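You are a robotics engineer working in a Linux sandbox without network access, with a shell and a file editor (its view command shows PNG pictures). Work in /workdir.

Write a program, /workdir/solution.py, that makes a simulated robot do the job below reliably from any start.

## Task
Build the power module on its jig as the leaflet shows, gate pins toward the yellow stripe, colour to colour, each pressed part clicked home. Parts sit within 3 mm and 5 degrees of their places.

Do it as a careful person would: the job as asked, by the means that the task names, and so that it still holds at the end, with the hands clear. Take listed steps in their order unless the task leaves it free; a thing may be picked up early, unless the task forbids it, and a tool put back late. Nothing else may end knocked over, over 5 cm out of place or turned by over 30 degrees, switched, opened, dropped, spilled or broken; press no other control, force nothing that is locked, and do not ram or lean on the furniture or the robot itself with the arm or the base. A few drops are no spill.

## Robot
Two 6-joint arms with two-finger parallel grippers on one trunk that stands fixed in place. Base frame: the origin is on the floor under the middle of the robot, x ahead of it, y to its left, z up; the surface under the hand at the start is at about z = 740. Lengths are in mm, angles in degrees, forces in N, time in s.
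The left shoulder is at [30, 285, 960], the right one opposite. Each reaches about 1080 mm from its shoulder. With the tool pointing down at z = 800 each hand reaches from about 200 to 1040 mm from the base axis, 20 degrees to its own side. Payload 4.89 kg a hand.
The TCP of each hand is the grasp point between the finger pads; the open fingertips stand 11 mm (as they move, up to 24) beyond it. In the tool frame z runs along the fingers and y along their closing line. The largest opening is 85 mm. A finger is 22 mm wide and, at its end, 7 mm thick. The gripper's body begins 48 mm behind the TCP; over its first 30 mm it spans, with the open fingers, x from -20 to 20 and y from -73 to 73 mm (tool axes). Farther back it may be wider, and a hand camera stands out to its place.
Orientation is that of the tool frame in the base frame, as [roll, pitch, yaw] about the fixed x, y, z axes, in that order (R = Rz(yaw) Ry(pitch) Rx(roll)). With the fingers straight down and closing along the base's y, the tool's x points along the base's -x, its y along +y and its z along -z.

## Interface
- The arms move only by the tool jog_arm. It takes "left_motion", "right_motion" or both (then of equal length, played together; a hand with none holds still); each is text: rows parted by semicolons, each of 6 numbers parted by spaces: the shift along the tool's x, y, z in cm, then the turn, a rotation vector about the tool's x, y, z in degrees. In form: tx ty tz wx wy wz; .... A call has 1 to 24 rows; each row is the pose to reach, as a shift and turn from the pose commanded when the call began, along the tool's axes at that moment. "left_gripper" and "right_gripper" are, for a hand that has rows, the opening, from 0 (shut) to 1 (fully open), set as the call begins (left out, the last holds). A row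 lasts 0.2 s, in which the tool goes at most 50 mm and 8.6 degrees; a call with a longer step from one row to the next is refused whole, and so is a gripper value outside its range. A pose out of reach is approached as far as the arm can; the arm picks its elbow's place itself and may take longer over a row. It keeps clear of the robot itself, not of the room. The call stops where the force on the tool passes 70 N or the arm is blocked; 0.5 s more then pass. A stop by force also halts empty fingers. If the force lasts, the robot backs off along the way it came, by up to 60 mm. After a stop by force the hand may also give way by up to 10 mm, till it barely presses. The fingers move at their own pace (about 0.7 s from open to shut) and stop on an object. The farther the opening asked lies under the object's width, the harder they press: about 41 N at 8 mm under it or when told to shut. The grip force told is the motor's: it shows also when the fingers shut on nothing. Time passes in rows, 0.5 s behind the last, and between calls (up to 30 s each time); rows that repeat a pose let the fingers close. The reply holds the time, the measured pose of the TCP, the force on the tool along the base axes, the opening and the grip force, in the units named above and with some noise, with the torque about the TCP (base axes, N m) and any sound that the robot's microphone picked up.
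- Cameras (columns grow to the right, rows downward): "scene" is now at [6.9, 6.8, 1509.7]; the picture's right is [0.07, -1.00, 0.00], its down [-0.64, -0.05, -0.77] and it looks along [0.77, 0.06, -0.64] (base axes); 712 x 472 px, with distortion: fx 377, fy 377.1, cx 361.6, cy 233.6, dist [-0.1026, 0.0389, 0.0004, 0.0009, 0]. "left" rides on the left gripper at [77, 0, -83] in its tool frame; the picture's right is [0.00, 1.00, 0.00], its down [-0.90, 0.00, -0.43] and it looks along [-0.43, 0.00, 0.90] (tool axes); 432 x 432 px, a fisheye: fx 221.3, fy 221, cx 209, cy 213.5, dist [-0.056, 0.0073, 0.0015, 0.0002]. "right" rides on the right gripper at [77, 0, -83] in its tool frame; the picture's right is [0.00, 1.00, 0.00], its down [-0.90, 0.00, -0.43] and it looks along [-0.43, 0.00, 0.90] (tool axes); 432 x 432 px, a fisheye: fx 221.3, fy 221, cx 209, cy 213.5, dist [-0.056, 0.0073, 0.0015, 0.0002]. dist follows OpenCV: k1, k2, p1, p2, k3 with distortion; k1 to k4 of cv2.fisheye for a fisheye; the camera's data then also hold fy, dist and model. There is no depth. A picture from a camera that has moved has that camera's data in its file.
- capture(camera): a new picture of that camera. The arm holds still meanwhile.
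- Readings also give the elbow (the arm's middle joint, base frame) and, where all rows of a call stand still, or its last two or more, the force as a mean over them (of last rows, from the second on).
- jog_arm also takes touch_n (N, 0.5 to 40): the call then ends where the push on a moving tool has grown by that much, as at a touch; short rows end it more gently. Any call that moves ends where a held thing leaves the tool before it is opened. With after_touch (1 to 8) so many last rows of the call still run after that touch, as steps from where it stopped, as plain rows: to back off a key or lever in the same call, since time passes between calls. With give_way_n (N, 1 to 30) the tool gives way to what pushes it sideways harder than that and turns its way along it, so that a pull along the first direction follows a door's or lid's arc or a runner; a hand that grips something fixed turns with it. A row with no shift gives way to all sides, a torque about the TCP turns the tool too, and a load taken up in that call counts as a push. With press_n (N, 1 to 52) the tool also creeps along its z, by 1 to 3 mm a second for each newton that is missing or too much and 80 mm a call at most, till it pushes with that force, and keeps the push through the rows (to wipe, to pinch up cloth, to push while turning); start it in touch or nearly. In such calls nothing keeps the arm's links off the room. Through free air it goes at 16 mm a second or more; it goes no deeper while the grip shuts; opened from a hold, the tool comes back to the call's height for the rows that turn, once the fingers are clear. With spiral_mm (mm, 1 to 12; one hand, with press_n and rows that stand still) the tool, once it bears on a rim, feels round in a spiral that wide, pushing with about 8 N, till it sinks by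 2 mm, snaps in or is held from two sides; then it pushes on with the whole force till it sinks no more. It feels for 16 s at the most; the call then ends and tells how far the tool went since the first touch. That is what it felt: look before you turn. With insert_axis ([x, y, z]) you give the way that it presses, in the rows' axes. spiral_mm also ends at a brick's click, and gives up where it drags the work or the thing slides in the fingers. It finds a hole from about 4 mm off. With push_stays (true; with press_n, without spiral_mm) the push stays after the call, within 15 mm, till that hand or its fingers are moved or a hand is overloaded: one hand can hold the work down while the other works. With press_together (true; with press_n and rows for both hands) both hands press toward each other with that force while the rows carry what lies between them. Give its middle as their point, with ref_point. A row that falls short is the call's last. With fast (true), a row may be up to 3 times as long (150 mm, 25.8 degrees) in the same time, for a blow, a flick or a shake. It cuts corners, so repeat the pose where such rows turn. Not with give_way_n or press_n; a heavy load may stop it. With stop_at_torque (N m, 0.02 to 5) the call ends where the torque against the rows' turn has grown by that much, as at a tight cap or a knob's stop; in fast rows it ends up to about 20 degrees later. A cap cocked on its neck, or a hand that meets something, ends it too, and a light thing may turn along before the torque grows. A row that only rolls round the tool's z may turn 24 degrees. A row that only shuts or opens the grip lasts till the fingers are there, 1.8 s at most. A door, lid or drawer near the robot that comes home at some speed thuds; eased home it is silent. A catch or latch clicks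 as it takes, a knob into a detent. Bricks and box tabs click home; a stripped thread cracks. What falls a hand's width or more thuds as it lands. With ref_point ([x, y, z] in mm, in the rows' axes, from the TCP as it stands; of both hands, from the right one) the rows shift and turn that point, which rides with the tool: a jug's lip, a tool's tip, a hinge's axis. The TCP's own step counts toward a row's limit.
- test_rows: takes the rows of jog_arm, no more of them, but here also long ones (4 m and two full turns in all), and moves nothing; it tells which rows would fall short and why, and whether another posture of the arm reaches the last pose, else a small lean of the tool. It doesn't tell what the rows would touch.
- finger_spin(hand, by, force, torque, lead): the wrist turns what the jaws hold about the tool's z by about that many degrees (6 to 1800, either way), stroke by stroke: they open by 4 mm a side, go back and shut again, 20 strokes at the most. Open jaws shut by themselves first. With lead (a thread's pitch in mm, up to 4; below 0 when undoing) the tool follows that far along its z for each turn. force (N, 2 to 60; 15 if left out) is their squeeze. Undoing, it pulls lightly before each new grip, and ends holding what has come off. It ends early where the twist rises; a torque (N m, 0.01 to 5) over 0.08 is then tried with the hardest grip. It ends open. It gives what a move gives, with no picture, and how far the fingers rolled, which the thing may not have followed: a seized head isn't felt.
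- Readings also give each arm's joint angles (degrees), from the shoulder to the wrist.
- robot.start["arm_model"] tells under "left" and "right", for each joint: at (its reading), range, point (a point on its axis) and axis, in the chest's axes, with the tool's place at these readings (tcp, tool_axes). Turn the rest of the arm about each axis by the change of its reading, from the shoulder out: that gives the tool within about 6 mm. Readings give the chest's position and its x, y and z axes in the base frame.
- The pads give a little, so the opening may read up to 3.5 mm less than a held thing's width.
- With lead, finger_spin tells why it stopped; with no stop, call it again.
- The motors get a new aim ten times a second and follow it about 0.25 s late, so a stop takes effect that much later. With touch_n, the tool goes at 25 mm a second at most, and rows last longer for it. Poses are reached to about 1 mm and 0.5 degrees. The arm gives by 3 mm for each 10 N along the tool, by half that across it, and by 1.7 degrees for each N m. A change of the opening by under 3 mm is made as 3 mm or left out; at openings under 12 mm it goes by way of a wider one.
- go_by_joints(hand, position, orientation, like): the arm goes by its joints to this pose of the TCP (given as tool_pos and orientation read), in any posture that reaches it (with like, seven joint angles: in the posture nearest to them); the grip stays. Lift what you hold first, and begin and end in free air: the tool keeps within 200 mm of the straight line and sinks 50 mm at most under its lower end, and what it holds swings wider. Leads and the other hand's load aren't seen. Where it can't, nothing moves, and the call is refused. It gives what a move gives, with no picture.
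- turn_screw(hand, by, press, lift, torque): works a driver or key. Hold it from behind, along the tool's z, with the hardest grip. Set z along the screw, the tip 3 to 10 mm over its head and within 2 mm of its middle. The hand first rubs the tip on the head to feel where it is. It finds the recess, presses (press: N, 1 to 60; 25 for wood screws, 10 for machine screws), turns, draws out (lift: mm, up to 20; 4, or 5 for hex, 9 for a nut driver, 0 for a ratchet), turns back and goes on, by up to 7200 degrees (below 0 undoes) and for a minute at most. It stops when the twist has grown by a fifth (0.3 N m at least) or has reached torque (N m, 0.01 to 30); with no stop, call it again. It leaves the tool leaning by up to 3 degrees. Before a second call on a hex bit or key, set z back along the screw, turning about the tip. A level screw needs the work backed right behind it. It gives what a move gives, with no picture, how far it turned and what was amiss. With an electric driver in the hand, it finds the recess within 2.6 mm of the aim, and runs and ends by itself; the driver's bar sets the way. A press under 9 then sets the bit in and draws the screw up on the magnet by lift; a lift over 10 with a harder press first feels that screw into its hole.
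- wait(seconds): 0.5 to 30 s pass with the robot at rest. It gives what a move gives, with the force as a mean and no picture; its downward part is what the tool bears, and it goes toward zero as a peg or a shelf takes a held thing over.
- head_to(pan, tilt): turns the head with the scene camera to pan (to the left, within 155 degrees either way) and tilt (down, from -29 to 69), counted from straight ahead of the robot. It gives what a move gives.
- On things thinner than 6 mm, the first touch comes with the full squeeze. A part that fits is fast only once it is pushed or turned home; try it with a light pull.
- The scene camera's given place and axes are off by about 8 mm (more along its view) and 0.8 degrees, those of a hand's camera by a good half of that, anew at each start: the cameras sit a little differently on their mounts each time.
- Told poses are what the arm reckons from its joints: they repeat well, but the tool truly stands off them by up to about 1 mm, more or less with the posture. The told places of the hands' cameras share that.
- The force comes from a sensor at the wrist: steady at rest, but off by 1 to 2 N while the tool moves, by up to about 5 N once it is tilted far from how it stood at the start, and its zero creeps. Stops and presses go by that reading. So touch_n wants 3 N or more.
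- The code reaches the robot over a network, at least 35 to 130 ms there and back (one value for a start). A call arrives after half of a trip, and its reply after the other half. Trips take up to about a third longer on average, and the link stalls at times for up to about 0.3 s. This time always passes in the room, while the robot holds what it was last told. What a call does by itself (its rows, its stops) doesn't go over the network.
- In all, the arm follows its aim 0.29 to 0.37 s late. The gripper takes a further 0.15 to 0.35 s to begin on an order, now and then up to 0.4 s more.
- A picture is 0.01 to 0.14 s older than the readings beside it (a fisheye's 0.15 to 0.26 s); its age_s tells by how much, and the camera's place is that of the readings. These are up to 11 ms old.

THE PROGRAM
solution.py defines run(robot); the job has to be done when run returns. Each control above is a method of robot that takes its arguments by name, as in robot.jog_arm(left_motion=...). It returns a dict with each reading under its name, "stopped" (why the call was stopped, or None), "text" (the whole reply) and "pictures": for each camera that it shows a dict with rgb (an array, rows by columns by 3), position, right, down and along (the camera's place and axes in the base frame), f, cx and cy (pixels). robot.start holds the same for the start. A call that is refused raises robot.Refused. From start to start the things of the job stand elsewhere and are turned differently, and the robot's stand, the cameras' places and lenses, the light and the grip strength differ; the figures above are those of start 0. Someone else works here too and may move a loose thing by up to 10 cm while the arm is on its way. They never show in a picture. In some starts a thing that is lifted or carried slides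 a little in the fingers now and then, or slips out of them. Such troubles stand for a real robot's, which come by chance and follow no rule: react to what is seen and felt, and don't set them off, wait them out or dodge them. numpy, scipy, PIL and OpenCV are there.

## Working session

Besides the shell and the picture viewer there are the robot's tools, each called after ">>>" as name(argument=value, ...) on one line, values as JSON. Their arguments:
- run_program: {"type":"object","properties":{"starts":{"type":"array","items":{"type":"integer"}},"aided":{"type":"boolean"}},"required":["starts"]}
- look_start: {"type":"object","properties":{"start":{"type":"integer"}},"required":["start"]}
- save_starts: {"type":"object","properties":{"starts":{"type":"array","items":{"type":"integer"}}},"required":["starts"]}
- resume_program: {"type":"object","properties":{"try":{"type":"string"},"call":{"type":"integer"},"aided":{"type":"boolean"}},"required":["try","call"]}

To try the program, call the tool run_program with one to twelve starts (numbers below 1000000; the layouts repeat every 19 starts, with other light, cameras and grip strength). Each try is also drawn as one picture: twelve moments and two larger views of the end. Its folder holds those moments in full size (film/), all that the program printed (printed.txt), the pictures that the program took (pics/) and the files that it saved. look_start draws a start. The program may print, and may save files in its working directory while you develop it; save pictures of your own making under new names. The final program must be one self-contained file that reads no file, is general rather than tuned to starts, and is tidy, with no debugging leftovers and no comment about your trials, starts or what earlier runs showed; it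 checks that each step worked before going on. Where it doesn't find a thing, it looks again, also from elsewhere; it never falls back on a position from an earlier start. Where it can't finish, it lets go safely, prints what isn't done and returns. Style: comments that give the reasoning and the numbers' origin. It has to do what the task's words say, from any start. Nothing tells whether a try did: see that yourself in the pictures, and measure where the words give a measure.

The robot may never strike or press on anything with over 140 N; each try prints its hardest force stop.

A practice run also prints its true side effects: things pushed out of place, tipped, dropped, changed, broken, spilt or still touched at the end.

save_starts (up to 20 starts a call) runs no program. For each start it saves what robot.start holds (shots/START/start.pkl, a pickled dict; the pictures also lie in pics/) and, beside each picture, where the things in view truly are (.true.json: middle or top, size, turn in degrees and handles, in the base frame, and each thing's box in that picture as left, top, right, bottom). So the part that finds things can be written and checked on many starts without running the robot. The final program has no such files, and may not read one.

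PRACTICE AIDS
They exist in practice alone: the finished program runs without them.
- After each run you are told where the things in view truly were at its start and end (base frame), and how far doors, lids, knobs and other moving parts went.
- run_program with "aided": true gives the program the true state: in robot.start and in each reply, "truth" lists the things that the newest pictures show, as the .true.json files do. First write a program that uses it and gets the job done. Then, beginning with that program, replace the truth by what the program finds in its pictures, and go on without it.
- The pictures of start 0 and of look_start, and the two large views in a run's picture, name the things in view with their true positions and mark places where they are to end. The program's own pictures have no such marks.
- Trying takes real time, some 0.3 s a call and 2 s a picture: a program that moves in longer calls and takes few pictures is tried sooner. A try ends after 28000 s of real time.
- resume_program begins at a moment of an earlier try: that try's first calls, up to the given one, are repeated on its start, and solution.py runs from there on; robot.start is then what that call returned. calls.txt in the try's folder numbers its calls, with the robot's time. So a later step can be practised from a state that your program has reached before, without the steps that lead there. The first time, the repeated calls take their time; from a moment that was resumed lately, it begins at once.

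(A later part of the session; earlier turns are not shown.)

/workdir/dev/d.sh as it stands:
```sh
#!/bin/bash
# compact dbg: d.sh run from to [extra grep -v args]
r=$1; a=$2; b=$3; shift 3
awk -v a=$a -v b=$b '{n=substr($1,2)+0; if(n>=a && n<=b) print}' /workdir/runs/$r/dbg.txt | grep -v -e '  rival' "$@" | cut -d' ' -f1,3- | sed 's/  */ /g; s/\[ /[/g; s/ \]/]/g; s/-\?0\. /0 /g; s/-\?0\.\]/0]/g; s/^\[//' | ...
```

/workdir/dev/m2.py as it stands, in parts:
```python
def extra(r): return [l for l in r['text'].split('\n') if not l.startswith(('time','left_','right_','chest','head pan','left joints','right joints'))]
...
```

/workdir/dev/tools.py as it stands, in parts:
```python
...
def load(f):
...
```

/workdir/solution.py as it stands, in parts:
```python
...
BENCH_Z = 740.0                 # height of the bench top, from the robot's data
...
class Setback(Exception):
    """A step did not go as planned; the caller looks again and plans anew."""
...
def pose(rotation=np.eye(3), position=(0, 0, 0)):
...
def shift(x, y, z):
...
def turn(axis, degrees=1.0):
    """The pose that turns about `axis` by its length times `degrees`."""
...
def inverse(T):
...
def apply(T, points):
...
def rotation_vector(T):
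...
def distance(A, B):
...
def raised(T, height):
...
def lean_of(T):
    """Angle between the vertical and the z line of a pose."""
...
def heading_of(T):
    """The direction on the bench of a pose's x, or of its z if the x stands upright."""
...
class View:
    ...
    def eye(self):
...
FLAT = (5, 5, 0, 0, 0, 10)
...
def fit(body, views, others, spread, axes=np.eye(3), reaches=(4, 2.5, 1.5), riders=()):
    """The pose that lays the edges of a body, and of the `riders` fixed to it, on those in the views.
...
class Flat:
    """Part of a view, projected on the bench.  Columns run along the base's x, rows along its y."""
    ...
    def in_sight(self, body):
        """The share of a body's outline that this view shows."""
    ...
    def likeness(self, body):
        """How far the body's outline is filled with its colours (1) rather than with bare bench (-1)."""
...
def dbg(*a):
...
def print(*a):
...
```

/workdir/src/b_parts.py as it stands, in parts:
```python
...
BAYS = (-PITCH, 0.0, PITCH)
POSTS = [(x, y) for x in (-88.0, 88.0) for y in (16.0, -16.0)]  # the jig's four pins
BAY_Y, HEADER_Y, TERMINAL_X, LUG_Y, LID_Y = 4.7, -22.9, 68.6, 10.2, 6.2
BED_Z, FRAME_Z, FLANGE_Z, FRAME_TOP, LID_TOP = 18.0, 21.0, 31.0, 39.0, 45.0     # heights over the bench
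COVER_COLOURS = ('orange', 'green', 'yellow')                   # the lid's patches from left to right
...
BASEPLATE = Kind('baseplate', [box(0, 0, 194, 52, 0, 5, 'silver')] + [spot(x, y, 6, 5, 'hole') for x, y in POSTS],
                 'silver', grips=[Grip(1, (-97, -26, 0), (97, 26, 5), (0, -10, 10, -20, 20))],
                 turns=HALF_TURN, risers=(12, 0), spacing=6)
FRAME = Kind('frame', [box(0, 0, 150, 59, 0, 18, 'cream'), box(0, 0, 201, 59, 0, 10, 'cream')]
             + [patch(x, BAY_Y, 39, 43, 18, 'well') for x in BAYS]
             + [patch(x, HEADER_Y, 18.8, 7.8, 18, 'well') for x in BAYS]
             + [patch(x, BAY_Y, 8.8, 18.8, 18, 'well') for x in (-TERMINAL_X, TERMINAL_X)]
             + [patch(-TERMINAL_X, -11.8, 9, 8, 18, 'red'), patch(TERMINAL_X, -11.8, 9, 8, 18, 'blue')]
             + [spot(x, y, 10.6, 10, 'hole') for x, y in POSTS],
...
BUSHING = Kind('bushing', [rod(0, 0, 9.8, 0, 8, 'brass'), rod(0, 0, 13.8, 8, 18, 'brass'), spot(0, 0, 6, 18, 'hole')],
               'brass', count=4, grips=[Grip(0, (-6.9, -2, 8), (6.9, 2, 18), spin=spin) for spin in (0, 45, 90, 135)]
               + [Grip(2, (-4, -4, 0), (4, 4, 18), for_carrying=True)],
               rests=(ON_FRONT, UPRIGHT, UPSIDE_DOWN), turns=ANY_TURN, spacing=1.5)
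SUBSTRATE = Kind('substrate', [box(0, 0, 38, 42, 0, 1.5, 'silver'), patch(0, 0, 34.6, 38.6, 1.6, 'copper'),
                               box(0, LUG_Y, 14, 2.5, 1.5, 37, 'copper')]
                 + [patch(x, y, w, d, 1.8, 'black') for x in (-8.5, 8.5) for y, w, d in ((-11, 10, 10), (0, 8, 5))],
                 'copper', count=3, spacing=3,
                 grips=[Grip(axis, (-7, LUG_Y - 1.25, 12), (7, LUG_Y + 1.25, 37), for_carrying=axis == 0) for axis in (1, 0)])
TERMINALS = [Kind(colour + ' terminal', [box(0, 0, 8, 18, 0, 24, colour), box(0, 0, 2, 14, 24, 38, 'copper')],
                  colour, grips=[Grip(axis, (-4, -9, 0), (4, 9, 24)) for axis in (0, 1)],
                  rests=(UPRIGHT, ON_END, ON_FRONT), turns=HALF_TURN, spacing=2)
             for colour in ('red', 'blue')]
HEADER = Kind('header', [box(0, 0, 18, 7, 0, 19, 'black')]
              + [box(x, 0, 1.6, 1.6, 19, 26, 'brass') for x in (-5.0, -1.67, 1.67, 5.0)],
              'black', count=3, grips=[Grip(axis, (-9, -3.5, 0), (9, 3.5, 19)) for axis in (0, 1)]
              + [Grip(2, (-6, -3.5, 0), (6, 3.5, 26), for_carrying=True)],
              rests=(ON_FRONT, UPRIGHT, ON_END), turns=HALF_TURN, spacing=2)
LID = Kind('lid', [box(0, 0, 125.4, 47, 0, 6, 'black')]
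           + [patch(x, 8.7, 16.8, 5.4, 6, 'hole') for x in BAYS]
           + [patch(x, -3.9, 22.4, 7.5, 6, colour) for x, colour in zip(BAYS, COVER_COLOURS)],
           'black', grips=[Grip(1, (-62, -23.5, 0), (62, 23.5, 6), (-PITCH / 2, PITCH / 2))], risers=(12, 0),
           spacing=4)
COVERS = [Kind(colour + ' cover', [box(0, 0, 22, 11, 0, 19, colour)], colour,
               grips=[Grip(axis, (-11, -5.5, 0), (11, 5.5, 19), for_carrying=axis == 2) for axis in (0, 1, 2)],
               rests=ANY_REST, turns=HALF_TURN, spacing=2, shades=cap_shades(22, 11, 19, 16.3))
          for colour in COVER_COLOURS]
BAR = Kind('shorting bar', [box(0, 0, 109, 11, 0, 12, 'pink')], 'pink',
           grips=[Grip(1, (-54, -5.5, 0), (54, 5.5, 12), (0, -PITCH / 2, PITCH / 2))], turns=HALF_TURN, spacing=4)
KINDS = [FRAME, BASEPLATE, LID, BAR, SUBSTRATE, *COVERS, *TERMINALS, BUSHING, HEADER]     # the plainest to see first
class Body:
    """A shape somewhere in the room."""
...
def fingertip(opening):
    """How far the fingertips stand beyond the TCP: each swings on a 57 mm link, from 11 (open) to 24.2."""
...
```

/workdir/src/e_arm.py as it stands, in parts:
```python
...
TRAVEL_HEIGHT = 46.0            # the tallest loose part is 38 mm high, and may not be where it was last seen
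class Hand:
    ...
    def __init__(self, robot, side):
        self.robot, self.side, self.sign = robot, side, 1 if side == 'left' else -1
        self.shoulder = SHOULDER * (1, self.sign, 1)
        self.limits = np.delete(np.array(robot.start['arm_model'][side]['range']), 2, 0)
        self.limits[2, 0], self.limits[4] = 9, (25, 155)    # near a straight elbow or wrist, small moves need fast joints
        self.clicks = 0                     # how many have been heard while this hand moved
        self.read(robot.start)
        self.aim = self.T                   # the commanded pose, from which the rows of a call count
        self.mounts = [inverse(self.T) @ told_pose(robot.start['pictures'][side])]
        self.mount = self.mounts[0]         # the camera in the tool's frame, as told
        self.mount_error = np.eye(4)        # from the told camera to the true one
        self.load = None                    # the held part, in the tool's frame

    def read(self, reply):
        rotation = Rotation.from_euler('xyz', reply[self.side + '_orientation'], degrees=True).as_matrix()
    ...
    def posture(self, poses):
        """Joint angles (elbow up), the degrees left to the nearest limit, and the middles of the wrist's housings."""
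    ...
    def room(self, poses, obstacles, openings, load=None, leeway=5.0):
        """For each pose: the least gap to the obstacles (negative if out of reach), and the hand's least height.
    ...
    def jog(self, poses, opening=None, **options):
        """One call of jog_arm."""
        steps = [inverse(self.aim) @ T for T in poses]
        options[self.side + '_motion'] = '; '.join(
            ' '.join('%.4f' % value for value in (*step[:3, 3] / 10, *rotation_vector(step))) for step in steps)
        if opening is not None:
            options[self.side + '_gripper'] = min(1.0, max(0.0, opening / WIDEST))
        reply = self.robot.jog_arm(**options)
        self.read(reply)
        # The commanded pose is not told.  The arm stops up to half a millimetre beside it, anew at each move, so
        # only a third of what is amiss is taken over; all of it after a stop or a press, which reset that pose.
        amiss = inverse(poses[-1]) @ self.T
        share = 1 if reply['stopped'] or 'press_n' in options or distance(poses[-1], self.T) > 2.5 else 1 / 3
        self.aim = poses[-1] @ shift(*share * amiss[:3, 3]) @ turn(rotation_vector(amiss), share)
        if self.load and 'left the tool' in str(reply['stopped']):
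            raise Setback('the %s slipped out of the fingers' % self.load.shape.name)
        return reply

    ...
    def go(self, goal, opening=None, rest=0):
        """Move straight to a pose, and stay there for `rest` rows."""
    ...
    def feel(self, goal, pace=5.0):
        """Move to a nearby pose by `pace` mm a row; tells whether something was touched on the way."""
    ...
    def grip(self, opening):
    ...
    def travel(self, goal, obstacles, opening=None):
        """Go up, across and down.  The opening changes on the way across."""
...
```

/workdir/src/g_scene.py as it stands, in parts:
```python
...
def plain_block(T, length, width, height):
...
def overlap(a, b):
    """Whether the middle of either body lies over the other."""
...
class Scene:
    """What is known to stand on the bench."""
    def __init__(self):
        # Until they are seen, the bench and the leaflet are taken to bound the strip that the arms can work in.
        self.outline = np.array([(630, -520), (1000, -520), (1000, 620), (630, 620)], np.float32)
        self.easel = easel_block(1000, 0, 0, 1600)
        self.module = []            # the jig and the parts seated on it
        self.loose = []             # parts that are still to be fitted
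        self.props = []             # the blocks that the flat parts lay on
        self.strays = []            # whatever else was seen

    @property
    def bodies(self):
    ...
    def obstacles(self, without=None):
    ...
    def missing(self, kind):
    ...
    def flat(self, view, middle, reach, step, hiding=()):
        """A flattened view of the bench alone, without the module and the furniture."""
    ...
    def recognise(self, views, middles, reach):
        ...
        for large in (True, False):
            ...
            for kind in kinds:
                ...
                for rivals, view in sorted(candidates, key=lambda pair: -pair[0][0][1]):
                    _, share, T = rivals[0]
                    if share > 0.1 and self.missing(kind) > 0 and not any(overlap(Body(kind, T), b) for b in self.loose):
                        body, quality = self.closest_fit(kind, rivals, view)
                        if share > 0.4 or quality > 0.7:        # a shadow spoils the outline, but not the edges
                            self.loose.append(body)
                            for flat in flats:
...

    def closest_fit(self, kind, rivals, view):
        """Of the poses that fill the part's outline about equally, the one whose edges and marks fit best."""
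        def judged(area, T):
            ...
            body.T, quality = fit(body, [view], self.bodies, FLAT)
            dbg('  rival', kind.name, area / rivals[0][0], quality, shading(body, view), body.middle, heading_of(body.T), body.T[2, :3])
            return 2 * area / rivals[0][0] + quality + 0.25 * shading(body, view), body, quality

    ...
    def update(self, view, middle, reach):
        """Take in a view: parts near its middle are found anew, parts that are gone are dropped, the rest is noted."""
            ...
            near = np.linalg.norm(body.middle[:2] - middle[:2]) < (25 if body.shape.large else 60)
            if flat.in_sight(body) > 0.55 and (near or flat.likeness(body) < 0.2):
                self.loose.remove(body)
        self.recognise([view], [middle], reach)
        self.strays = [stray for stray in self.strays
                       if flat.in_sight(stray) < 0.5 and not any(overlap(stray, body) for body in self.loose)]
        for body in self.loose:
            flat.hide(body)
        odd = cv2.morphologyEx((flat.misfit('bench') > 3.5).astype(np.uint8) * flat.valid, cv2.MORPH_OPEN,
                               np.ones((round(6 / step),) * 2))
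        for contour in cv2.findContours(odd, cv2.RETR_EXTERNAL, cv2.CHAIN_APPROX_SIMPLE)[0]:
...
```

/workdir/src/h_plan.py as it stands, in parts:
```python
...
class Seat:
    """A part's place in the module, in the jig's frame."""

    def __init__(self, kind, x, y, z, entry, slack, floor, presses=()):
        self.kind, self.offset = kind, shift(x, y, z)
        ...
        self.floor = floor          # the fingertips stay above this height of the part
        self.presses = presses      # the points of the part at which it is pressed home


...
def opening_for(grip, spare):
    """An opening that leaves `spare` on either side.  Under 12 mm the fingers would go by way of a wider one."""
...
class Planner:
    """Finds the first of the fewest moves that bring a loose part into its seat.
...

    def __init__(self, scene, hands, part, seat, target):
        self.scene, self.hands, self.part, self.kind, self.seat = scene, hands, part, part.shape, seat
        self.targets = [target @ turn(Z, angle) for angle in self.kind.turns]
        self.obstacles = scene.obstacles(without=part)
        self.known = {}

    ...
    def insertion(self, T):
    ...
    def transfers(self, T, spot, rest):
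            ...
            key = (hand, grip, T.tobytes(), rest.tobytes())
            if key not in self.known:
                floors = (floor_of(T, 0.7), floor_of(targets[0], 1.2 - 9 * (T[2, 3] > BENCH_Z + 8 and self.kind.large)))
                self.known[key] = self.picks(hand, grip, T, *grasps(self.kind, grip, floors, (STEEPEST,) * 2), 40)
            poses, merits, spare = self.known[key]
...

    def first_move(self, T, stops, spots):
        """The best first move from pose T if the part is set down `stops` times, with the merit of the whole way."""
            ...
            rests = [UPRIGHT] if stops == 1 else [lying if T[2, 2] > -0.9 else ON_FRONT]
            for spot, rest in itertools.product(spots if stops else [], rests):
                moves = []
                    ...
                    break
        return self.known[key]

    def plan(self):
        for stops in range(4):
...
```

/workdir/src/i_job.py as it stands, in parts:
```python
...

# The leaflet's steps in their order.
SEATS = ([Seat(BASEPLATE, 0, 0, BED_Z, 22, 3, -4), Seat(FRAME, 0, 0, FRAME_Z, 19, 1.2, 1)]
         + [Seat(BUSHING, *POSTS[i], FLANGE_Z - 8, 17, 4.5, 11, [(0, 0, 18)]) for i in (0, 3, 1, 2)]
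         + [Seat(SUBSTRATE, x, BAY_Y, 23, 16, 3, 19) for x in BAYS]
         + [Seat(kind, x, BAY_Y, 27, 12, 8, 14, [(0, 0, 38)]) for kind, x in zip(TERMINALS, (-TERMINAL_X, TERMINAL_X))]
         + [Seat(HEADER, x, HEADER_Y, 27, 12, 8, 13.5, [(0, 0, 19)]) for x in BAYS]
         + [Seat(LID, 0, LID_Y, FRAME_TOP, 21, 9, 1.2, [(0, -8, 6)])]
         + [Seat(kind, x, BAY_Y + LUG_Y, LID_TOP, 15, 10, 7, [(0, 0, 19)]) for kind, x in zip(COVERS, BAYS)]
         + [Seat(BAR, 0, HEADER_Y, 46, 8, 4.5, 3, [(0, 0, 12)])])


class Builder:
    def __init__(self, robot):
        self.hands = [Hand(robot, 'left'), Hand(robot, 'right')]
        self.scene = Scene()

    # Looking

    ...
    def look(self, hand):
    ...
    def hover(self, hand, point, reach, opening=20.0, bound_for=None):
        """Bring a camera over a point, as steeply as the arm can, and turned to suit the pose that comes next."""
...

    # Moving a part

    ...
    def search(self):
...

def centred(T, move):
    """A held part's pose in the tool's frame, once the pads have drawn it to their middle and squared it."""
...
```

```bash
cd /workdir; python - <<'E'
def sub(f,a,b):
    s=open(f).read(); assert s.count(a)==1,(f,a,s.count(a)); open(f,'w').write(s.replace(a,b))
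f='src/g_scene.py'
sub(f,"""                    _, share, T = rivals[0]
                    if share > 0.1 and self.missing(kind) > 0 and not any(overlap(Body(kind, T), b) for b in self.loose):
                        body, quality = self.closest_fit(kind, rivals, view)
                        if share > 0.4 or quality > 0.7:        # a shadow spoils the outline, but not the edges
""","""                    _, share, T = rivals[0]
                    if share > 0.3 and self.missing(kind) > 0 and not any(overlap(Body(kind, T), b) for b in self.loose):
                        body, quality = self.closest_fit(kind, rivals, view)
                        if share + quality > 0.85:
""")
sub(f,"""            if flat.in_sight(body) > 0.55 and (near or flat.likeness(body) < 0.2):
                self.loose.remove(body)
""","""            if flat.in_sight(body) > 0.55 and (near or flat.likeness(body) < 0.2):
                if body.shape is HEADER and body.T[2, 2] > 0.9:
                    # From above, its top shines as light as its shadow: only its edges tell where it stands.
                    body.T, quality = fit(body, [view], self.bodies, FLAT, reaches=(6, 4, 2.5, 1.5))
                    dbg('tracked', quality)
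                    if quality > 0.55:
                        continue
                self.loose.remove(body)
""")
sub(f,"""dbg('  rival', kind.name, area / rivals[0][0], quality,""","""dbg('  rival', kind.name, rivals[0][1], area / rivals[0][0], quality,""")
f='src/h_plan.py'
s=open(f).read()
a=s.index("    def plan(self):")
s=s[:a].rstrip()+'\n'
s=s.replace("""        if key not in self.known:
            self.known[key] = self.insertion(T) if stops == 0 else None
""","""        if key not in self.known and len(self.known) < 1500:       # a hopeless search must come to an end
            self.known[key] = self.insertion(T) if stops == 0 else None
""").replace("""                    break
        return self.known[key]
""","""                    break
        return self.known.get(key)
""").replace("def first_move(self, T, stops, spots):","def first_move(self, T, stops, spots=None):").replace("itertools.product(spots if stops else [], rests)","itertools.product((spots or self.spots) if stops else [], rests)")
open(f,'w').write(s)
f='src/i_job.py'
s=open(f).read()
a=s.index("# The leaflet's steps"); b=s.index("class Builder:")
s=s[:a]+'''# The leaflet's steps in their order.
SEATS = ([Seat(BASEPLATE, 0, 0, BED_Z, 22, 5, -4, (0, 0, 5)), Seat(FRAME, 0, 0, FRAME_Z, 19, 1, 1, (0, -16, 18))]
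         + [Seat(BUSHING, *POSTS[i], FLOOR_Z, 17, 6.5, 11, (0, 0, 18), 1) for i in (0, 3, 1, 2)]
         + [Seat(SUBSTRATE, x, BAY_Y, FLOOR_Z, 16, 9, 19, (0, LUG_Y, 37)) for x in BAYS]
         + [Seat(kind, x, BAY_Y, 29, 10, 7, 12, (0, 0, 38), 1) for kind, x in zip(TERMINALS, (-TERMINAL_X, TERMINAL_X))]
         + [Seat(HEADER, x, HEADER_Y, 29, 10, 7, 11.5, (0, 0, 19), 1) for x in BAYS]
         + [Seat(LID, 0, LID_Y, FRAME_TOP, 21, 9, 1.2, (0, -8, 6), 1)]
         + [Seat(kind, x, BAY_Y + LUG_Y, LID_TOP, 15, 10, 7, (0, 0, 19), 1) for kind, x in zip(COVERS, BAYS)]
         + [Seat(BAR, 0, HEADER_Y, 48, 8, 4.5, 3, (0, 0, 12), 1)])


'''+s[b:]
a=s.index("    # Moving a part"); b=s.index("def centred(")
s=s[:a]+'''    def search(self, kind):
        """Look for a missing part: around the places where things were lost, then all over the bench."""
        scene = self.scene
        places = [(x + dx, y + dy) for x, y in scene.hints[::-1] for dx, dy in ((0, 0), (-70, 70), (-70, -70))]
        places += [(x, y + stagger) for stagger in (0, 125) for y in range(-450, 551, 250) for x in (735, 955)]
        scene.hints = []
        for point in map(np.array, places):
            if not scene.missing(kind):
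                return
            hand = self.hands[int(point[1] < -50)]
            self.hover(hand, np.clip(point, (650, -520), (955, 620)), 260)
            view = self.look(hand)
            scene.update(view, view.eye, 190)
        if scene.missing(kind):
            raise Setback('a %s is nowhere to be seen' % kind.name)

    # Moving a part

    def plan(self, parts, seat):
        """Of these parts the one that needs the fewest moves, and its first move."""
        planners = [Planner(self.scene, self.hands, part, seat) for part in parts]
        for stops in range(4):
            for planner in planners:
                move = planner.first_move(planner.part.T, stops)
                if move:
                    dbg('plan', seat.kind.name, 'stops', stops, move.hand.side, 'w', move.grip.width, 'lean', lean_of(planner.part.T @ move.grasp),
                        lean_of(move.target @ move.grasp), 'to', move.target[:3, 3], 'merit', move.merit, len(planner.known))
                    return planner.part, move
        self.scene.strays = []
        raise Setback('no way was found to take the %s' % seat.kind.name)

    def inspect(self, part, move):
        """Look at a part from close above; returns it as it is found there, and the view."""
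        kind, place = part.shape, part.middle
        self.hover(move.hand, place, 190 if kind.large else 162, move.opening, part.T @ move.grasp)
        view = self.look(move.hand)
        self.scene.update(view, place, 75)
        found = [body for body in self.scene.loose if body.shape is kind and np.linalg.norm(body.middle - place) < 25]
        if not found:
            self.scene.hints.append(place[:2])
            raise Setback('the %s is no longer where it was' % kind.name)
        return min(found, key=lambda body: np.linalg.norm(body.middle - place)), view

    def above(self, hand, goal, opening):
        """The pose straight over `goal` at which the hand and its load are at the height for travelling."""
        lowest = hand.room(goal[None], self.scene.obstacles(), (opening,), hand.load, -90)[1][0]
        return raised(goal, max(0, TRAVEL_HEIGHT + 2 - lowest))

    def pick(self, part, move, top_view):
        hand, scene, kind = move.hand, self.scene, part.shape
        hand.travel(self.above(hand, part.T @ move.grasp, move.grip.width), scene.obstacles(), move.opening)
        view = self.look(hand)
        steep = view.eye[2] - BENCH_Z > 0.5 * np.linalg.norm(view.eye - part.middle)
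        part.T, quality = fit(part, [top_view, view][:1 + steep], scene.bodies, FLAT)
        dbg('hover fit', steep, quality, fit(part, [view], scene.bodies, (0,) * 6, reaches=(2.5,))[1],
            Flat(view, part.middle, kind.radius + 25, 1.0).likeness(part), part.middle)
        goal = part.T @ move.grasp
        touched = hand.feel(raised(goal, 12)) or hand.feel(goal, 2.5)
        dbg('at grasp', touched, (inverse(goal) @ hand.T)[:3, 3], rotation_vector(inverse(goal) @ hand.T))
        if distance(hand.T, goal) > 3:
            raise Setback('a finger met something on its way to the %s' % kind.name)
        self.take(part, move)
        scene.loose.remove(part)
        if part.T[2, 3] > BENCH_Z + 8 and kind.large:
            scene.props.append(plain_block(raised(part.T, BENCH_Z - part.T[2, 3]), *(kind.high - kind.low)[:2], 12))

    def take(self, part, move):
        """Shut the fingers on a part.  The pads give, so the opening may read 3.5 mm less than its width."""
        hand = move.hand
        hand.grip(0)
        if not max(1.0, move.grip.width - 3.5) < hand.opening < move.grip.width + 1.5:
            dbg('opening', hand.opening)
            hand.grip(move.opening)
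            raise Setback('the fingers did not close on the %s as they should' % part.shape.name)
        hand.load = Body(part.shape, centred(inverse(hand.T) @ part.T, move))

    def set_down(self, move, target):
        hand, scene = move.hand, self.scene
        goal = target @ inverse(hand.load.T)
        hand.travel(self.above(hand, goal, hand.opening), scene.obstacles())
        touched = hand.feel(raised(goal, 9)) or hand.feel(raised(goal, -3), 1.2)
        dbg('set down', touched, hand.T[2, 3] - goal[2, 3], hand.force)
        scene.loose.append(Body(hand.load.shape, target))
        hand.load = None
        hand.grip(opening_for(move.grip, 3))

    # Fitting a part

    def locate_module(self, view, held=()):
        """Set the module where this view shows it, which takes out the error of this arm in this posture."""
        module = self.scene.module
        T, quality = fit(module[0], [view], [*self.scene.bodies, *held], FLAT,
                         riders=[body for body in module[1:] if body.shape.large])
        change = T @ np.linalg.inv(module[0].T)
        dbg('module', quality, T[:3, 3] - module[0].T[:3, 3], heading_of(T) - heading_of(module[0].T))
        if quality < 0.5:
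            raise Setback('the module does not look as it should')
        for body in module:
            body.T = change @ body.T
        return change

    def insert(self, move, seat):
        """Bring the held part into its seat, with a light push only."""
        hand, scene, kind = move.hand, self.scene, seat.kind
        for _ in range(3):
            hand.travel(raised(move.target, seat.entry + 9) @ inverse(hand.load.T), scene.obstacles())
            view = self.look(hand)
            held = Body(kind, hand.T @ hand.load.T)
            if kind.large:          # it may have slid, and a small turn tells at its ends
                held.T, quality = fit(held, [view], scene.bodies, (5, 1, 8, 1, 5, 2), hand.T[:3, :3], (8, 4, 2.5, 1.5))
                dbg('in hand', quality, (inverse(hand.T) @ held.T)[:3, 3] - hand.load.T[:3, 3], rotation_vector(inverse(hand.T) @ held.T @ inverse(hand.load.T)))
                hand.load.T = inverse(hand.T) @ held.T
            move.target = self.locate_module(view, [held]) @ move.target
            goal = move.target @ inverse(hand.load.T)

            def state(tag):
                P = inverse(scene.module[0].T @ seat.offset) @ hand.T @ hand.load.T
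                dbg('  ', tag, P[:3, 3], 'F', hand.force, 'o', hand.opening)
                return P[2, 3]

            hand.go(raised(goal, seat.entry + 8))
            hand.feel(raised(goal, -5), 1.5)
            if state('feel') > seat.slack:
                self.look(hand)
                reply = hand.jog([hand.aim] * 3, press_n=9, spiral_mm=3)
                state('spiral ' + ' | '.join(extra(reply))[42:175])
            if hand.T[2, 3] - goal[2, 3] < seat.slack:
                self.look(hand)
                return
        raise Setback('the %s does not go into its seat' % kind.name)

    def press_home(self, move, seat, clicks):
        """Push on the part with the fingertips, since it would slide between the pads; tells if it is home."""
        hand = move.hand
        opening = 0 if seat.kind is not HEADER else 4.5 if move.grip.width < 10 else 14.5     # beside its pins
        goal = pose(hand.T[:3, :3], apply(move.target, seat.top)) @ shift(0, 0, -fingertip(opening))
        hand.go(raised(hand.aim, goal[2, 3] + 25 - hand.T[2, 3]))
        for force in (30, 50) if seat.clicks else (6,):
            hand.go(raised(goal, 16), opening, rest=4)
            hand.feel(raised(goal, -4), 2)
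            before = hand.T[2, 3] - goal[2, 3]
            hand.jog([hand.aim] * 8, press_n=force)
            height = hand.T[2, 3] - goal[2, 3]
            dbg('   press', force, before, height, hand.force, hand.opening)
            hand.go(raised(hand.aim, 30))
            if hand.clicks >= clicks:
                break
        return True

    def recover(self, move):
        """Get back to empty hands, high over the bench.  A part that is still held goes back to where it was."""
        for hand in self.hands:
            if hand.load and hand.holds:
                self.set_down(move, move.source)
            elif hand.load:
                self.scene.hints.append((hand.T @ hand.load.T)[:2, 3])
                hand.load = None
            hand.go(raised(hand.aim, max(0, BENCH_Z + 110 - hand.T[2, 3])))

    def advance(self, seat):
        """One pick and place toward filling a seat; tells if it is filled."""
        scene = self.scene
        for kind in KINDS:
            if scene.missing(kind) and (scene.hints or kind is seat.kind):
                self.search(kind)
        part, move = self.plan([body for body in scene.loose if body.shape is seat.kind], seat)
        for _ in range(2):
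            hand = move.hand
            part, view = self.inspect(part, move)
            part, move = self.plan([part], seat)
            if move.hand is hand:
                break
        self.move, move.source = move, part.T
        self.pick(part, move, view)
        if not move.final:
            self.set_down(move, move.target)
            return False
        clicks = move.hand.clicks + seat.clicks
        self.insert(move, seat)
        move.hand.load = None
        move.hand.grip(opening_for(move.grip, 2.5))
        scene.module.append(Body(seat.kind, move.target))
        self.press_home(move, seat, clicks)
        self.hover(hand, move.target[:3, 3], 185)
        self.look(hand)
        return True

    def fit_part(self, seat):
        for _ in range(12):
            try:
                if self.advance(seat):
                    return
            except Setback as setback:
                print(setback)
                self.recover(self.move)
        raise Setback('gave up')


'''+s[b:]
s=s.replace("        self.scene = Scene()\n","        self.scene = Scene()\n        self.move = None            # the last one begun\n")
open(f,'w').write(s)
sub('src/b_parts.py',"BED_Z, FRAME_Z, FLANGE_Z, FRAME_TOP, LID_TOP = 18.0, 21.0, 31.0,","BED_Z, FRAME_Z, FLOOR_Z, FRAME_TOP, LID_TOP = 18.0, 21.0, 23.0,")
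sub('src/g_scene.py',"        self.strays = []            # whatever else was seen\n","        self.strays = []            # whatever else was seen\n        self.hints = []             # places where a part was lost\n")
f='src/h_plan.py'
sub(f,"slack, floor, presses=()):","slack, floor, top, clicks=0):")
sub(f,"        self.presses = presses      # the points of the part at which it is pressed home\n","        self.top = np.array(top)    # the point of the part that the fingertips push on\n        self.clicks = clicks        # how often it clicks as it goes home\n")
sub(f,"def __init__(self, scene, hands, part, seat, target):","def __init__(self, scene, hands, part, seat):")
sub(f,"[target @ turn(Z, angle) for angle","[scene.module[0].T @ seat.offset @ turn(Z, angle) for angle")
f='src/e_arm.py'
sub(f,"""        if self.load and 'left the tool' in str(reply['stopped']):
            raise""","""        self.holds = bool(self.load) and self.opening > 1 and 'left the tool' not in str(reply['stopped'])
        if self.load and not self.holds:
            raise""")
sub(f,"        self.load = None                    # the held part, in the tool's frame\n","        self.load = None                    # the held part, in the tool's frame\n        self.holds = False                  # whether the fingers still have it\n")
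E
dev/build.sh dev/m2.py; python - <<'E'
exec(open('/workdir/dev/lib.py').read())
E
python -m pyflakes solution.py 2>/dev/null | head
```

```text
1647 solution.py
```

>>> run_program(starts=[2,5])

```text
start 2: the program ran to its end; ended at 1120 s after 638 calls; force stops 0; side effects: none; picture: runs/013_start2/film.png
truly, at the start (base frame, mm): module baseplate middle [944.0, 327.0, 754.0], turned -119.0 degrees; case frame middle [807.0, 311.0, 749.0], turned 84.0 degrees; die substrate middle [703.0, 429.0, 758.0], turned -159.0 degrees; die substrate middle [744.0, 160.0, 758.0], turned -17.0 degrees; die substrate middle [689.0, 22.0, 758.0], turned 97.0 degrees; corner bushing middle [678.0, 290.0, 747.0], turned -63.0 degrees; corner bushing middle [707.0, -56.0, 747.0], turned 149.0 degrees; corner bushing middle [742.0, -154.0, 747.0], turned -112.0 degrees; corner bushing middle [747.0, -47.0, 747.0], turned 94.0 degrees; gate pin header middle [869.0, -497.0, 743.0], turned -51.0 degrees; gate pin header middle [713.0, -309.0, 743.0], turned 79.0 degrees; gate pin header middle [822.0, -328.0, 743.0], turned 47.0 degrees; red supply terminal middle [798.0, -133.0, 759.0], turned -94.0 degrees; blue supply terminal middle [666.0, -203.0, 759.0], turned -109.0 degrees; module lid middle [916.0, -257.0, 755.0], turned -102.0 degrees; orange lug cover middle [650.0, -413.0, 745.0], turned 136.0 degrees
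truly, at the end (base frame, mm): module baseplate middle [820.0, 0.0, 760.0], turned 90.0 degrees; case frame middle [815.0, 45.0, 773.0], turned -89.0 degrees; die substrate middle [819.0, 71.0, 781.0], turned -63.0 degrees; die substrate middle [821.0, 29.0, 781.0], turned -64.0 degrees; die substrate middle [823.0, -14.0, 781.0], turned -60.0 degrees; corner bushing middle [830.0, 134.0, 777.0], turned 140.0 degrees; corner bushing middle [801.0, -43.0, 775.0], turned 91.0 degrees; corner bushing middle [798.0, 133.0, 775.0], turned -29.0 degrees; corner bushing middle [833.0, -42.0, 777.0], turned -7.0 degrees; gate pin header middle [750.0, -293.0, 753.0], turned 148.0 degrees; gate pin header middle [791.0, 87.0, 784.0], turned 91.0 degrees; gate pin header middle [822.0, -328.0, 743.0], turned 47.0 degrees; red supply terminal middle [818.0, 113.0, 792.0], turned -88.0 degrees; blue supply terminal middle [820.0, -23.0, 792.0], turned 91.0 degrees; module lid middle [916.0, -257.0, 755.0], turned -102.0 degrees; orange lug cover middle [650.0, -413.0, 745.0], turned 136.0 degrees
missing []
the red terminal is no longer where it was
the module does not look as it should
the module does not look as it should
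the module does not look as it should
the module does not look as it should
the module does not look as it should
the module does not look as it should
the module does not look as it should
the module does not look as it should
the module does not look as it should
the module does not look as it should
the module does not look as it should
CRASH Traceback (most recent call last):
  File "solution.py", line 1643, in run
    try: _inner(_REC)
         ~~~~~~^^^^^^
  File "solution.py", line 1609, in run
    b.fit_part(seat)
    ~~~~~~~~~~^^^^^^
  File "solution.py", line 1587, in fit_part
    raise Setback('gave up')
<run_path>.Setback: gave up

start 5: the program ran to its end; ended at 1284 s after 698 calls; force stops 0; side effects: none; picture: runs/013_start5/film.png
truly, at the start (base frame, mm): module baseplate middle [873.0, 336.0, 754.0], turned -88.0 degrees; case frame middle [787.0, 311.0, 749.0], turned -96.0 degrees; die substrate middle [810.0, 479.0, 758.0], turned 173.0 degrees; die substrate middle [735.0, 487.0, 758.0], turned -86.0 degrees; die substrate middle [689.0, -80.0, 758.0], turned 78.0 degrees; corner bushing middle [835.0, 180.0, 747.0], turned 115.0 degrees; corner bushing middle [914.0, 90.0, 747.0], turned -46.0 degrees; corner bushing middle [697.0, 306.0, 747.0], turned -144.0 degrees; corner bushing middle [631.0, 95.0, 747.0], turned 44.0 degrees; gate pin header middle [941.0, 30.0, 743.0], turned 147.0 degrees; gate pin header middle [704.0, -234.0, 743.0], turned 79.0 degrees; gate pin header middle [941.0, -242.0, 743.0], turned -71.0 degrees; red supply terminal middle [749.0, -99.0, 759.0], turned -129.0 degrees; blue supply terminal middle [667.0, -130.0, 759.0], turned -88.0 degrees; module lid middle [863.0,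 -282.0, 755.0], turned -85.0 degrees; orange lug cover middle [845.0, -130.0, 745.0], turned -38.0 degrees
truly, at the end (base frame, mm): module baseplate middle [820.0, 50.0, 760.0], turned 90.0 degrees; case frame middle [816.0, 88.0, 774.0], turned -91.0 degrees; die substrate middle [828.0, 88.0, 781.0], turned -60.0 degrees; die substrate middle [818.0, 123.0, 783.0], turned -47.0 degrees; die substrate middle [826.0, 43.0, 781.0], turned -62.0 degrees; corner bushing middle [802.0, 176.0, 776.0], turned 119.0 degrees; corner bushing middle [830.0, 0.0, 778.0], turned 32.0 degrees; corner bushing middle [799.0, 0.0, 775.0], turned 31.0 degrees; corner bushing middle [834.0, 176.0, 779.0], turned 16.0 degrees; gate pin header middle [941.0, 30.0, 743.0], turned 147.0 degrees; gate pin header middle [793.0, 130.0, 785.0], turned -91.0 degrees; gate pin header middle [762.0, -135.0, 753.0], turned -153.0 degrees; red supply terminal middle [821.0, 156.0, 794.0], turned 89.0 degrees; blue supply terminal middle [818.0, 20.0, 793.0], turned 89.0 degrees; module lid middle [863.0, -282.0, 755.0], turned -85.0 degrees; orange lug cover middle [845.0, -130.0, 745.0], turned -38.0 degrees
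missing []
the frame does not go into its seat
the bushing slipped out of the fingers
the header slipped out of the fingers
the module does not look as it should
the module does not look as it should
the module does not look as it should
the module does not look as it should
the module does not look as it should
the module does not look as it should
the module does not look as it should
the module does not look as it should
the module does not look as it should
the module does not look as it should
the module does not look as it should
CRASH Traceback (most recent call last):
  File "solution.py", line 1643, in run
    try: _inner(_REC)
         ~~~~~~^^^^^^
  File "solution.py", line 1609, in run
    b.fit_part(seat)
    ~~~~~~~~~~^^^^^^
  File "solution.py", line 1587, in fit_part
    raise Setback('gave up')
<run_path>.Setback: gave up
```

```bash
cd /workdir; dev/d.sh 013_start2 56 112 ; echo; dev/d.sh 013_start5 56 150 -e plan -e 'at grasp'
```

```text
56 cal left [1.58 3.17 5.65] [0.1 0.41 -0.16] [820.12 0.34 740] slips [0.14 0.22 0.1]
56 PRINT missing []
56 ===== 0 baseplate
56 plan baseplate stops 0 left w 52.0 lean 0.0 0.0 to [820.12 0.34 758.] merit 2.31 2
59 plan baseplate stops 0 left w 52.0 lean 0.0 0.0 to [820.12 0.34 758.] merit 2.31 2
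61 hover fit True 0.99 1.0 0.75 [943.91 327.25 754.5]
63 at grasp False [0.45 0.09 0.09] [-0.1 -0.2 -0.11]
69 in hand 0.92 [-0.06 -0.17 1.05] [-0.62 0.04 0.12]
69 module 0.94 [-0.1 0.02 0] 0.0
71 feel [-0.14 0.28 -1.05] F [-0.3 0 -2.3] o 51.9
77 press 6 -0.08 -0.18 [-1.35 0.8 5.68] 0.0
80 ===== 1 frame
80 plan frame stops 0 left w 59.0 lean 0.0 0.0 to [820.02 0.36 761.] merit 2.23 2
83 plan frame stops 0 left w 59.0 lean 0.0 0.0 to [820.02 0.36 761.] merit 2.23 2
86 hover fit True 0.99 1.0 0.76 [806.66 311.15 749.]
88 at grasp False [0.2 0.42 -0.36] [0.1 0 -0.08]
93 in hand 0.84 [-0.44 -0.25 -0.37] [0.73 0.05 0.2]
93 module 0.84 [0.38 0.31 0] 0.01
95 feel [0.22 0.6 -0.03] F [-0.1 -0.2 0.9] o 58.7
101 press 6 -0.28 -0.38 [-1.43 0.68 5.93] 0.0
104 ===== 2 bushing
104 plan bushing stops 1 left w 13.8 lean 45.0 45.0 to [712. 248. 740] merit 3.0 25
106 plan bushing stops 1 left w 13.8 lean 45.0 45.0 to [712. 248. 740] merit 3.0 25
108 hover fit True 0.65 0.69 0.94 [678.61 290.25 746.9]
110 at grasp False [0.37 -0.43 -0.28] [0 -0.2 0.1]

58 stray 832.08 367.84 67.03 20.69
60 hover fit True 0.84 0.73 0.6 [873.37 335.6 754.5]
67 in hand 0.97 [0.35 -0.09 1.64] [-0.22 0.2 0.27]
67 module 0.99 [0.15 0.35 0] 0.02
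69 feel [-0.23 0.45 -1.34] F [-0.7 -1. -1.3] o 51.9
75 press 6 -0.28 -0.38 [-1.18 0.55 5.4] 0.0
78 ===== 1 frame
83 hover fit True 0.6 0.24 0.3 [786.83 310.84 749.]
89 in hand 0.21 [-3.95 -0.21 -1.27] [-0.5 -7.94 0.16]
89 module 0.97 [-0.01 -0.14 0] 0.08
91 feel [-0.26 -0.39 9.47] F [0.2 -0.4 1.3] o 58.8
93 spiral [-0.4, 4.0, -5.8] [-2.91 -0.61 3.59] F [-1.19 1.66 5.83] o 59.1
97 in hand 0.24 [-5.08 -0.46 0.66] [2.52 -3.85 0.49]
97 module 1.0 [0.27 0.14 0] -0.01
99 feel [0.22 0.78 13.95] F [0 -0.2 -0.6] o 58.8
101 spiral [-0.1, -2.0, -5.0] | stopped in row 3 (left hand): it sank and bears again, or is held from two sides; the commanded pose is now the [2.07 
105 in hand 0.23 [-3.51 0.13 -1.09] [-0.23 -2.91 -0.23]
105 module 1.0 [-0.06 0.08 0] 0.0
107 feel [-0.05 0.32 13.86] F [-0.1 0.4 -0.8] o 58.8
109 spiral [0.1, -1.4, -1.0] [3.26 -0.02 6.72] F [-0.35 0.79 6.05] o 58.8
109 PRINT the frame does not go into its seat
113 set down True 5.53 [-0.1 -0.4 -1.]
122 hover fit True 0.97 0.96 0.75 [788.61 329.07 749.]
128 in hand 0.89 [-0.2 -0.22 0.2] [-0.55 0.18 0.15]
128 module 0.97 [-0.5 0.11 0] -0.17
130 feel [0.05 0.6 -0.6] F [0.1 0.2 1.] o 58.8
136 press 6 -0.28 -0.38 [-1.43 0.11 5.76] 0.0
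139 ===== 2 bushing
145 hover fit True 0.68 0.72 0.94 [630.37 94.98 746.9]
```

```bash
cd /workdir; dev/d.sh 013_start2 440 560 -e plan -e 'at grasp' | head -30; echo; dev/d.sh 013_start5 500 640 -e plan -e 'at grasp' -e hover | head -24
```

```text
441 press 30 0.22 0.12 [-7.25 -3.67 24.63] 1.1
445 ===== 12 header
450 hover fit True 0.66 0.88 0.47 [869.53 -497.71 743.5]
458 set down True 0.59 [0.7 1.1 1.]
462 tracked 0.99
464 hover fit True 0.92 0.88 0.68 [747.36 -292.45 753.]
471 module 0.45 [-0.35 -0.19 0] 0.16
471 PRINT the module does not look as it should
475 set down True -0.1 [0.6 -0.2 1.4]
479 tracked 0.82
481 hover fit True 0.8 0.78 0.75 [747.9 -292.59 753.]
488 module 0.41 [-0.52 -0.48 0] 0.21
488 PRINT the module does not look as it should
492 set down True 0.1 [0 -0.3 1.2]
496 tracked 0.85
498 hover fit True 0.77 0.71 0.75 [748.45 -291.91 753.]
504 module 0.45 [-0.24 -0.55 0] 0.16
504 PRINT the module does not look as it should
508 set down True -0.0 [-0.1 0.2 1.8]
512 tracked 0.87
514 hover fit True 0.76 0.68 0.7 [748.51 -291.95 753.]
520 module 0.45 [-0.24 -0.71 0] 0.16
520 PRINT the module does not look as it should
524 set down True -0.1 [0.2 0.5 1.3]
528 tracked 0.65
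530 hover fit True 0.77 0.82 0.68 [748.32 -291.94 753.]
536 module 0.45 [-0.5 -0.2 0] 0.19
536 PRINT the module does not look as it should
540 set down True 0.1 [0.3 0 0.9]
544 tracked 1.0

504 ===== 12 header
518 set down True -0.16 [2.4 1.1 2.6]
522 tracked 0.95
522 stray 857.16 -220.04 11.26 34.48
522 stray 836.05 -238.33 25.33 7.74
530 module 0.45 [0.77 0.11 0] 0.17
530 PRINT the module does not look as it should
534 set down True 0.0 [-0.3 0.6 1.7]
538 tracked 0.83
538 stray 847.66 -227.7 54.87 26.93
546 module 0.49 [0.21 0.08 0] 0.18
546 PRINT the module does not look as it should
550 set down True 0.1 [-0.4 1. 1.1]
554 tracked 0.88
554 stray 847.23 -227.58 56.77 27.53
562 module 0.45 [0.51 -0.09 0] 0.11
562 PRINT the module does not look as it should
566 set down True -0.1 [0.3 0.6 0.9]
570 tracked 1.0
570 stray 847.37 -227.25 55.59 27.24
578 module 0.45 [0.18 0.11 0] 0.17
578 PRINT the module does not look as it should
582 set down True 0.1 [0.4 0.9 1.8]
586 tracked 0.99
```

```bash
cd /workdir; dev/d.sh 013_start2 104 446 -e plan -e 'at grasp' -e hover -e 'set down' -e stray| cut -c1-110 | head -90
```

```text
104 ===== 2 bushing
131 module 0.9 [-0.19 -0.3 0] -0.04
133 feel [0.03 0.49 13.29] F [0.2 -0.3 -0.4] o 14.1
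135 spiral [-1.5, 0.2, 0.1] | stopped in row 3 (left hand): it sank and bears again, or is held from two sides
141 heard snap
141 press 30 1.22 0.02 [-6.17 2.37 24.12] 0.0
144 ===== 3 bushing
173 module 0.87 [-0.27 -0.48 0] 0.27
175 feel [-0.02 0.18 6.9] F [0.3 0 0.5] o 13.2
177 spiral [-1.3, -0.3, 0.2] | stopped in row 3 (right hand): it sank and bears again, or is held from two sid
183 heard snap
183 press 30 1.62 0.42 [-6.25 -2.64 24.27] 0.0
186 ===== 4 bushing
212 module 0.91 [-0.45 0.39 0] -0.32
214 feel [0.08 0.37 1.81] F [0.5 -0.2 0.7] o 14.1
220 heard snap
220 press 30 1.32 -0.08 [-5.83 2.4 24.21] 0.0
223 ===== 5 bushing
263 module 0.86 [0.55 -0.14 0] 0.06
265 feel [0.34 -0.22 1.69] F [-0.4 0.2 2.] o 14.1
271 heard snap
271 press 30 1.72 0.42 [-6.42 -2.26 24.49] 0.0
274 ===== 6 substrate
296 module 0.95 [-0.02 0.62 0] -0.03
298 feel [-0.12 -0.35 0.3] F [0 -0.1 0.9] o 2.9
304 press 6 -0.38 -0.58 [-0.6 0.35 5.11] 0.0
307 ===== 7 substrate
318 module 0.99 [-0.05 -0.47 0] 0.12
320 feel [0.44 -0.12 -0.07] F [0.3 -0.1 1.] o 2.9
326 press 6 -0.38 -0.68 [-0.73 0.19 5.63] 0.0
329 ===== 8 substrate
342 module 0.98 [0.35 -0.08 0] 0.15
344 feel [0.66 0.36 0.06] F [-0.1 -0.2 1.7] o 2.9
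350 press 6 0.22 0.02 [-0.68 -0.3 5.32] 0.0
353 ===== 9 red terminal
355 PRINT the red terminal is no longer where it was
372 module 0.78 [0.35 -0.39 0] -0.02
374 feel [-0.51 -0.09 9.12] F [-0.3 -0.3 1.1] o 18.0
376 heard snap
376 spiral [-0.5, -0.1, -9.0] | heard: snap | stopped in row 3 (right hand): it sank and bears again, or is he
382 press 30 0.52 0.12 [-3.89 -2.63 24.44] 0.0
385 ===== 10 blue terminal
396 module 0.96 [-0.47 0.63 0] -0.09
398 feel [-0.03 0.19 1.5] F [0.3 0 2.1] o 18.0
404 heard snap
404 press 30 1.82 0.02 [-4.05 -1.92 23.75] 0.0
407 ===== 11 header
423 tracked 0.99
431 module 0.93 [0.51 -0.1 0] -0.08
433 feel [-0.24 0.37 8.6] F [0 -0.3 0.7] o 6.8
435 heard snap
435 spiral [-0.2, -0.3, -0.8] | heard: snap | stopped in row 3 (right hand): it sank and bears again, or is he
441 press 30 0.22 0.12 [-7.25 -3.67 24.63] 1.1
445 ===== 12 header
```

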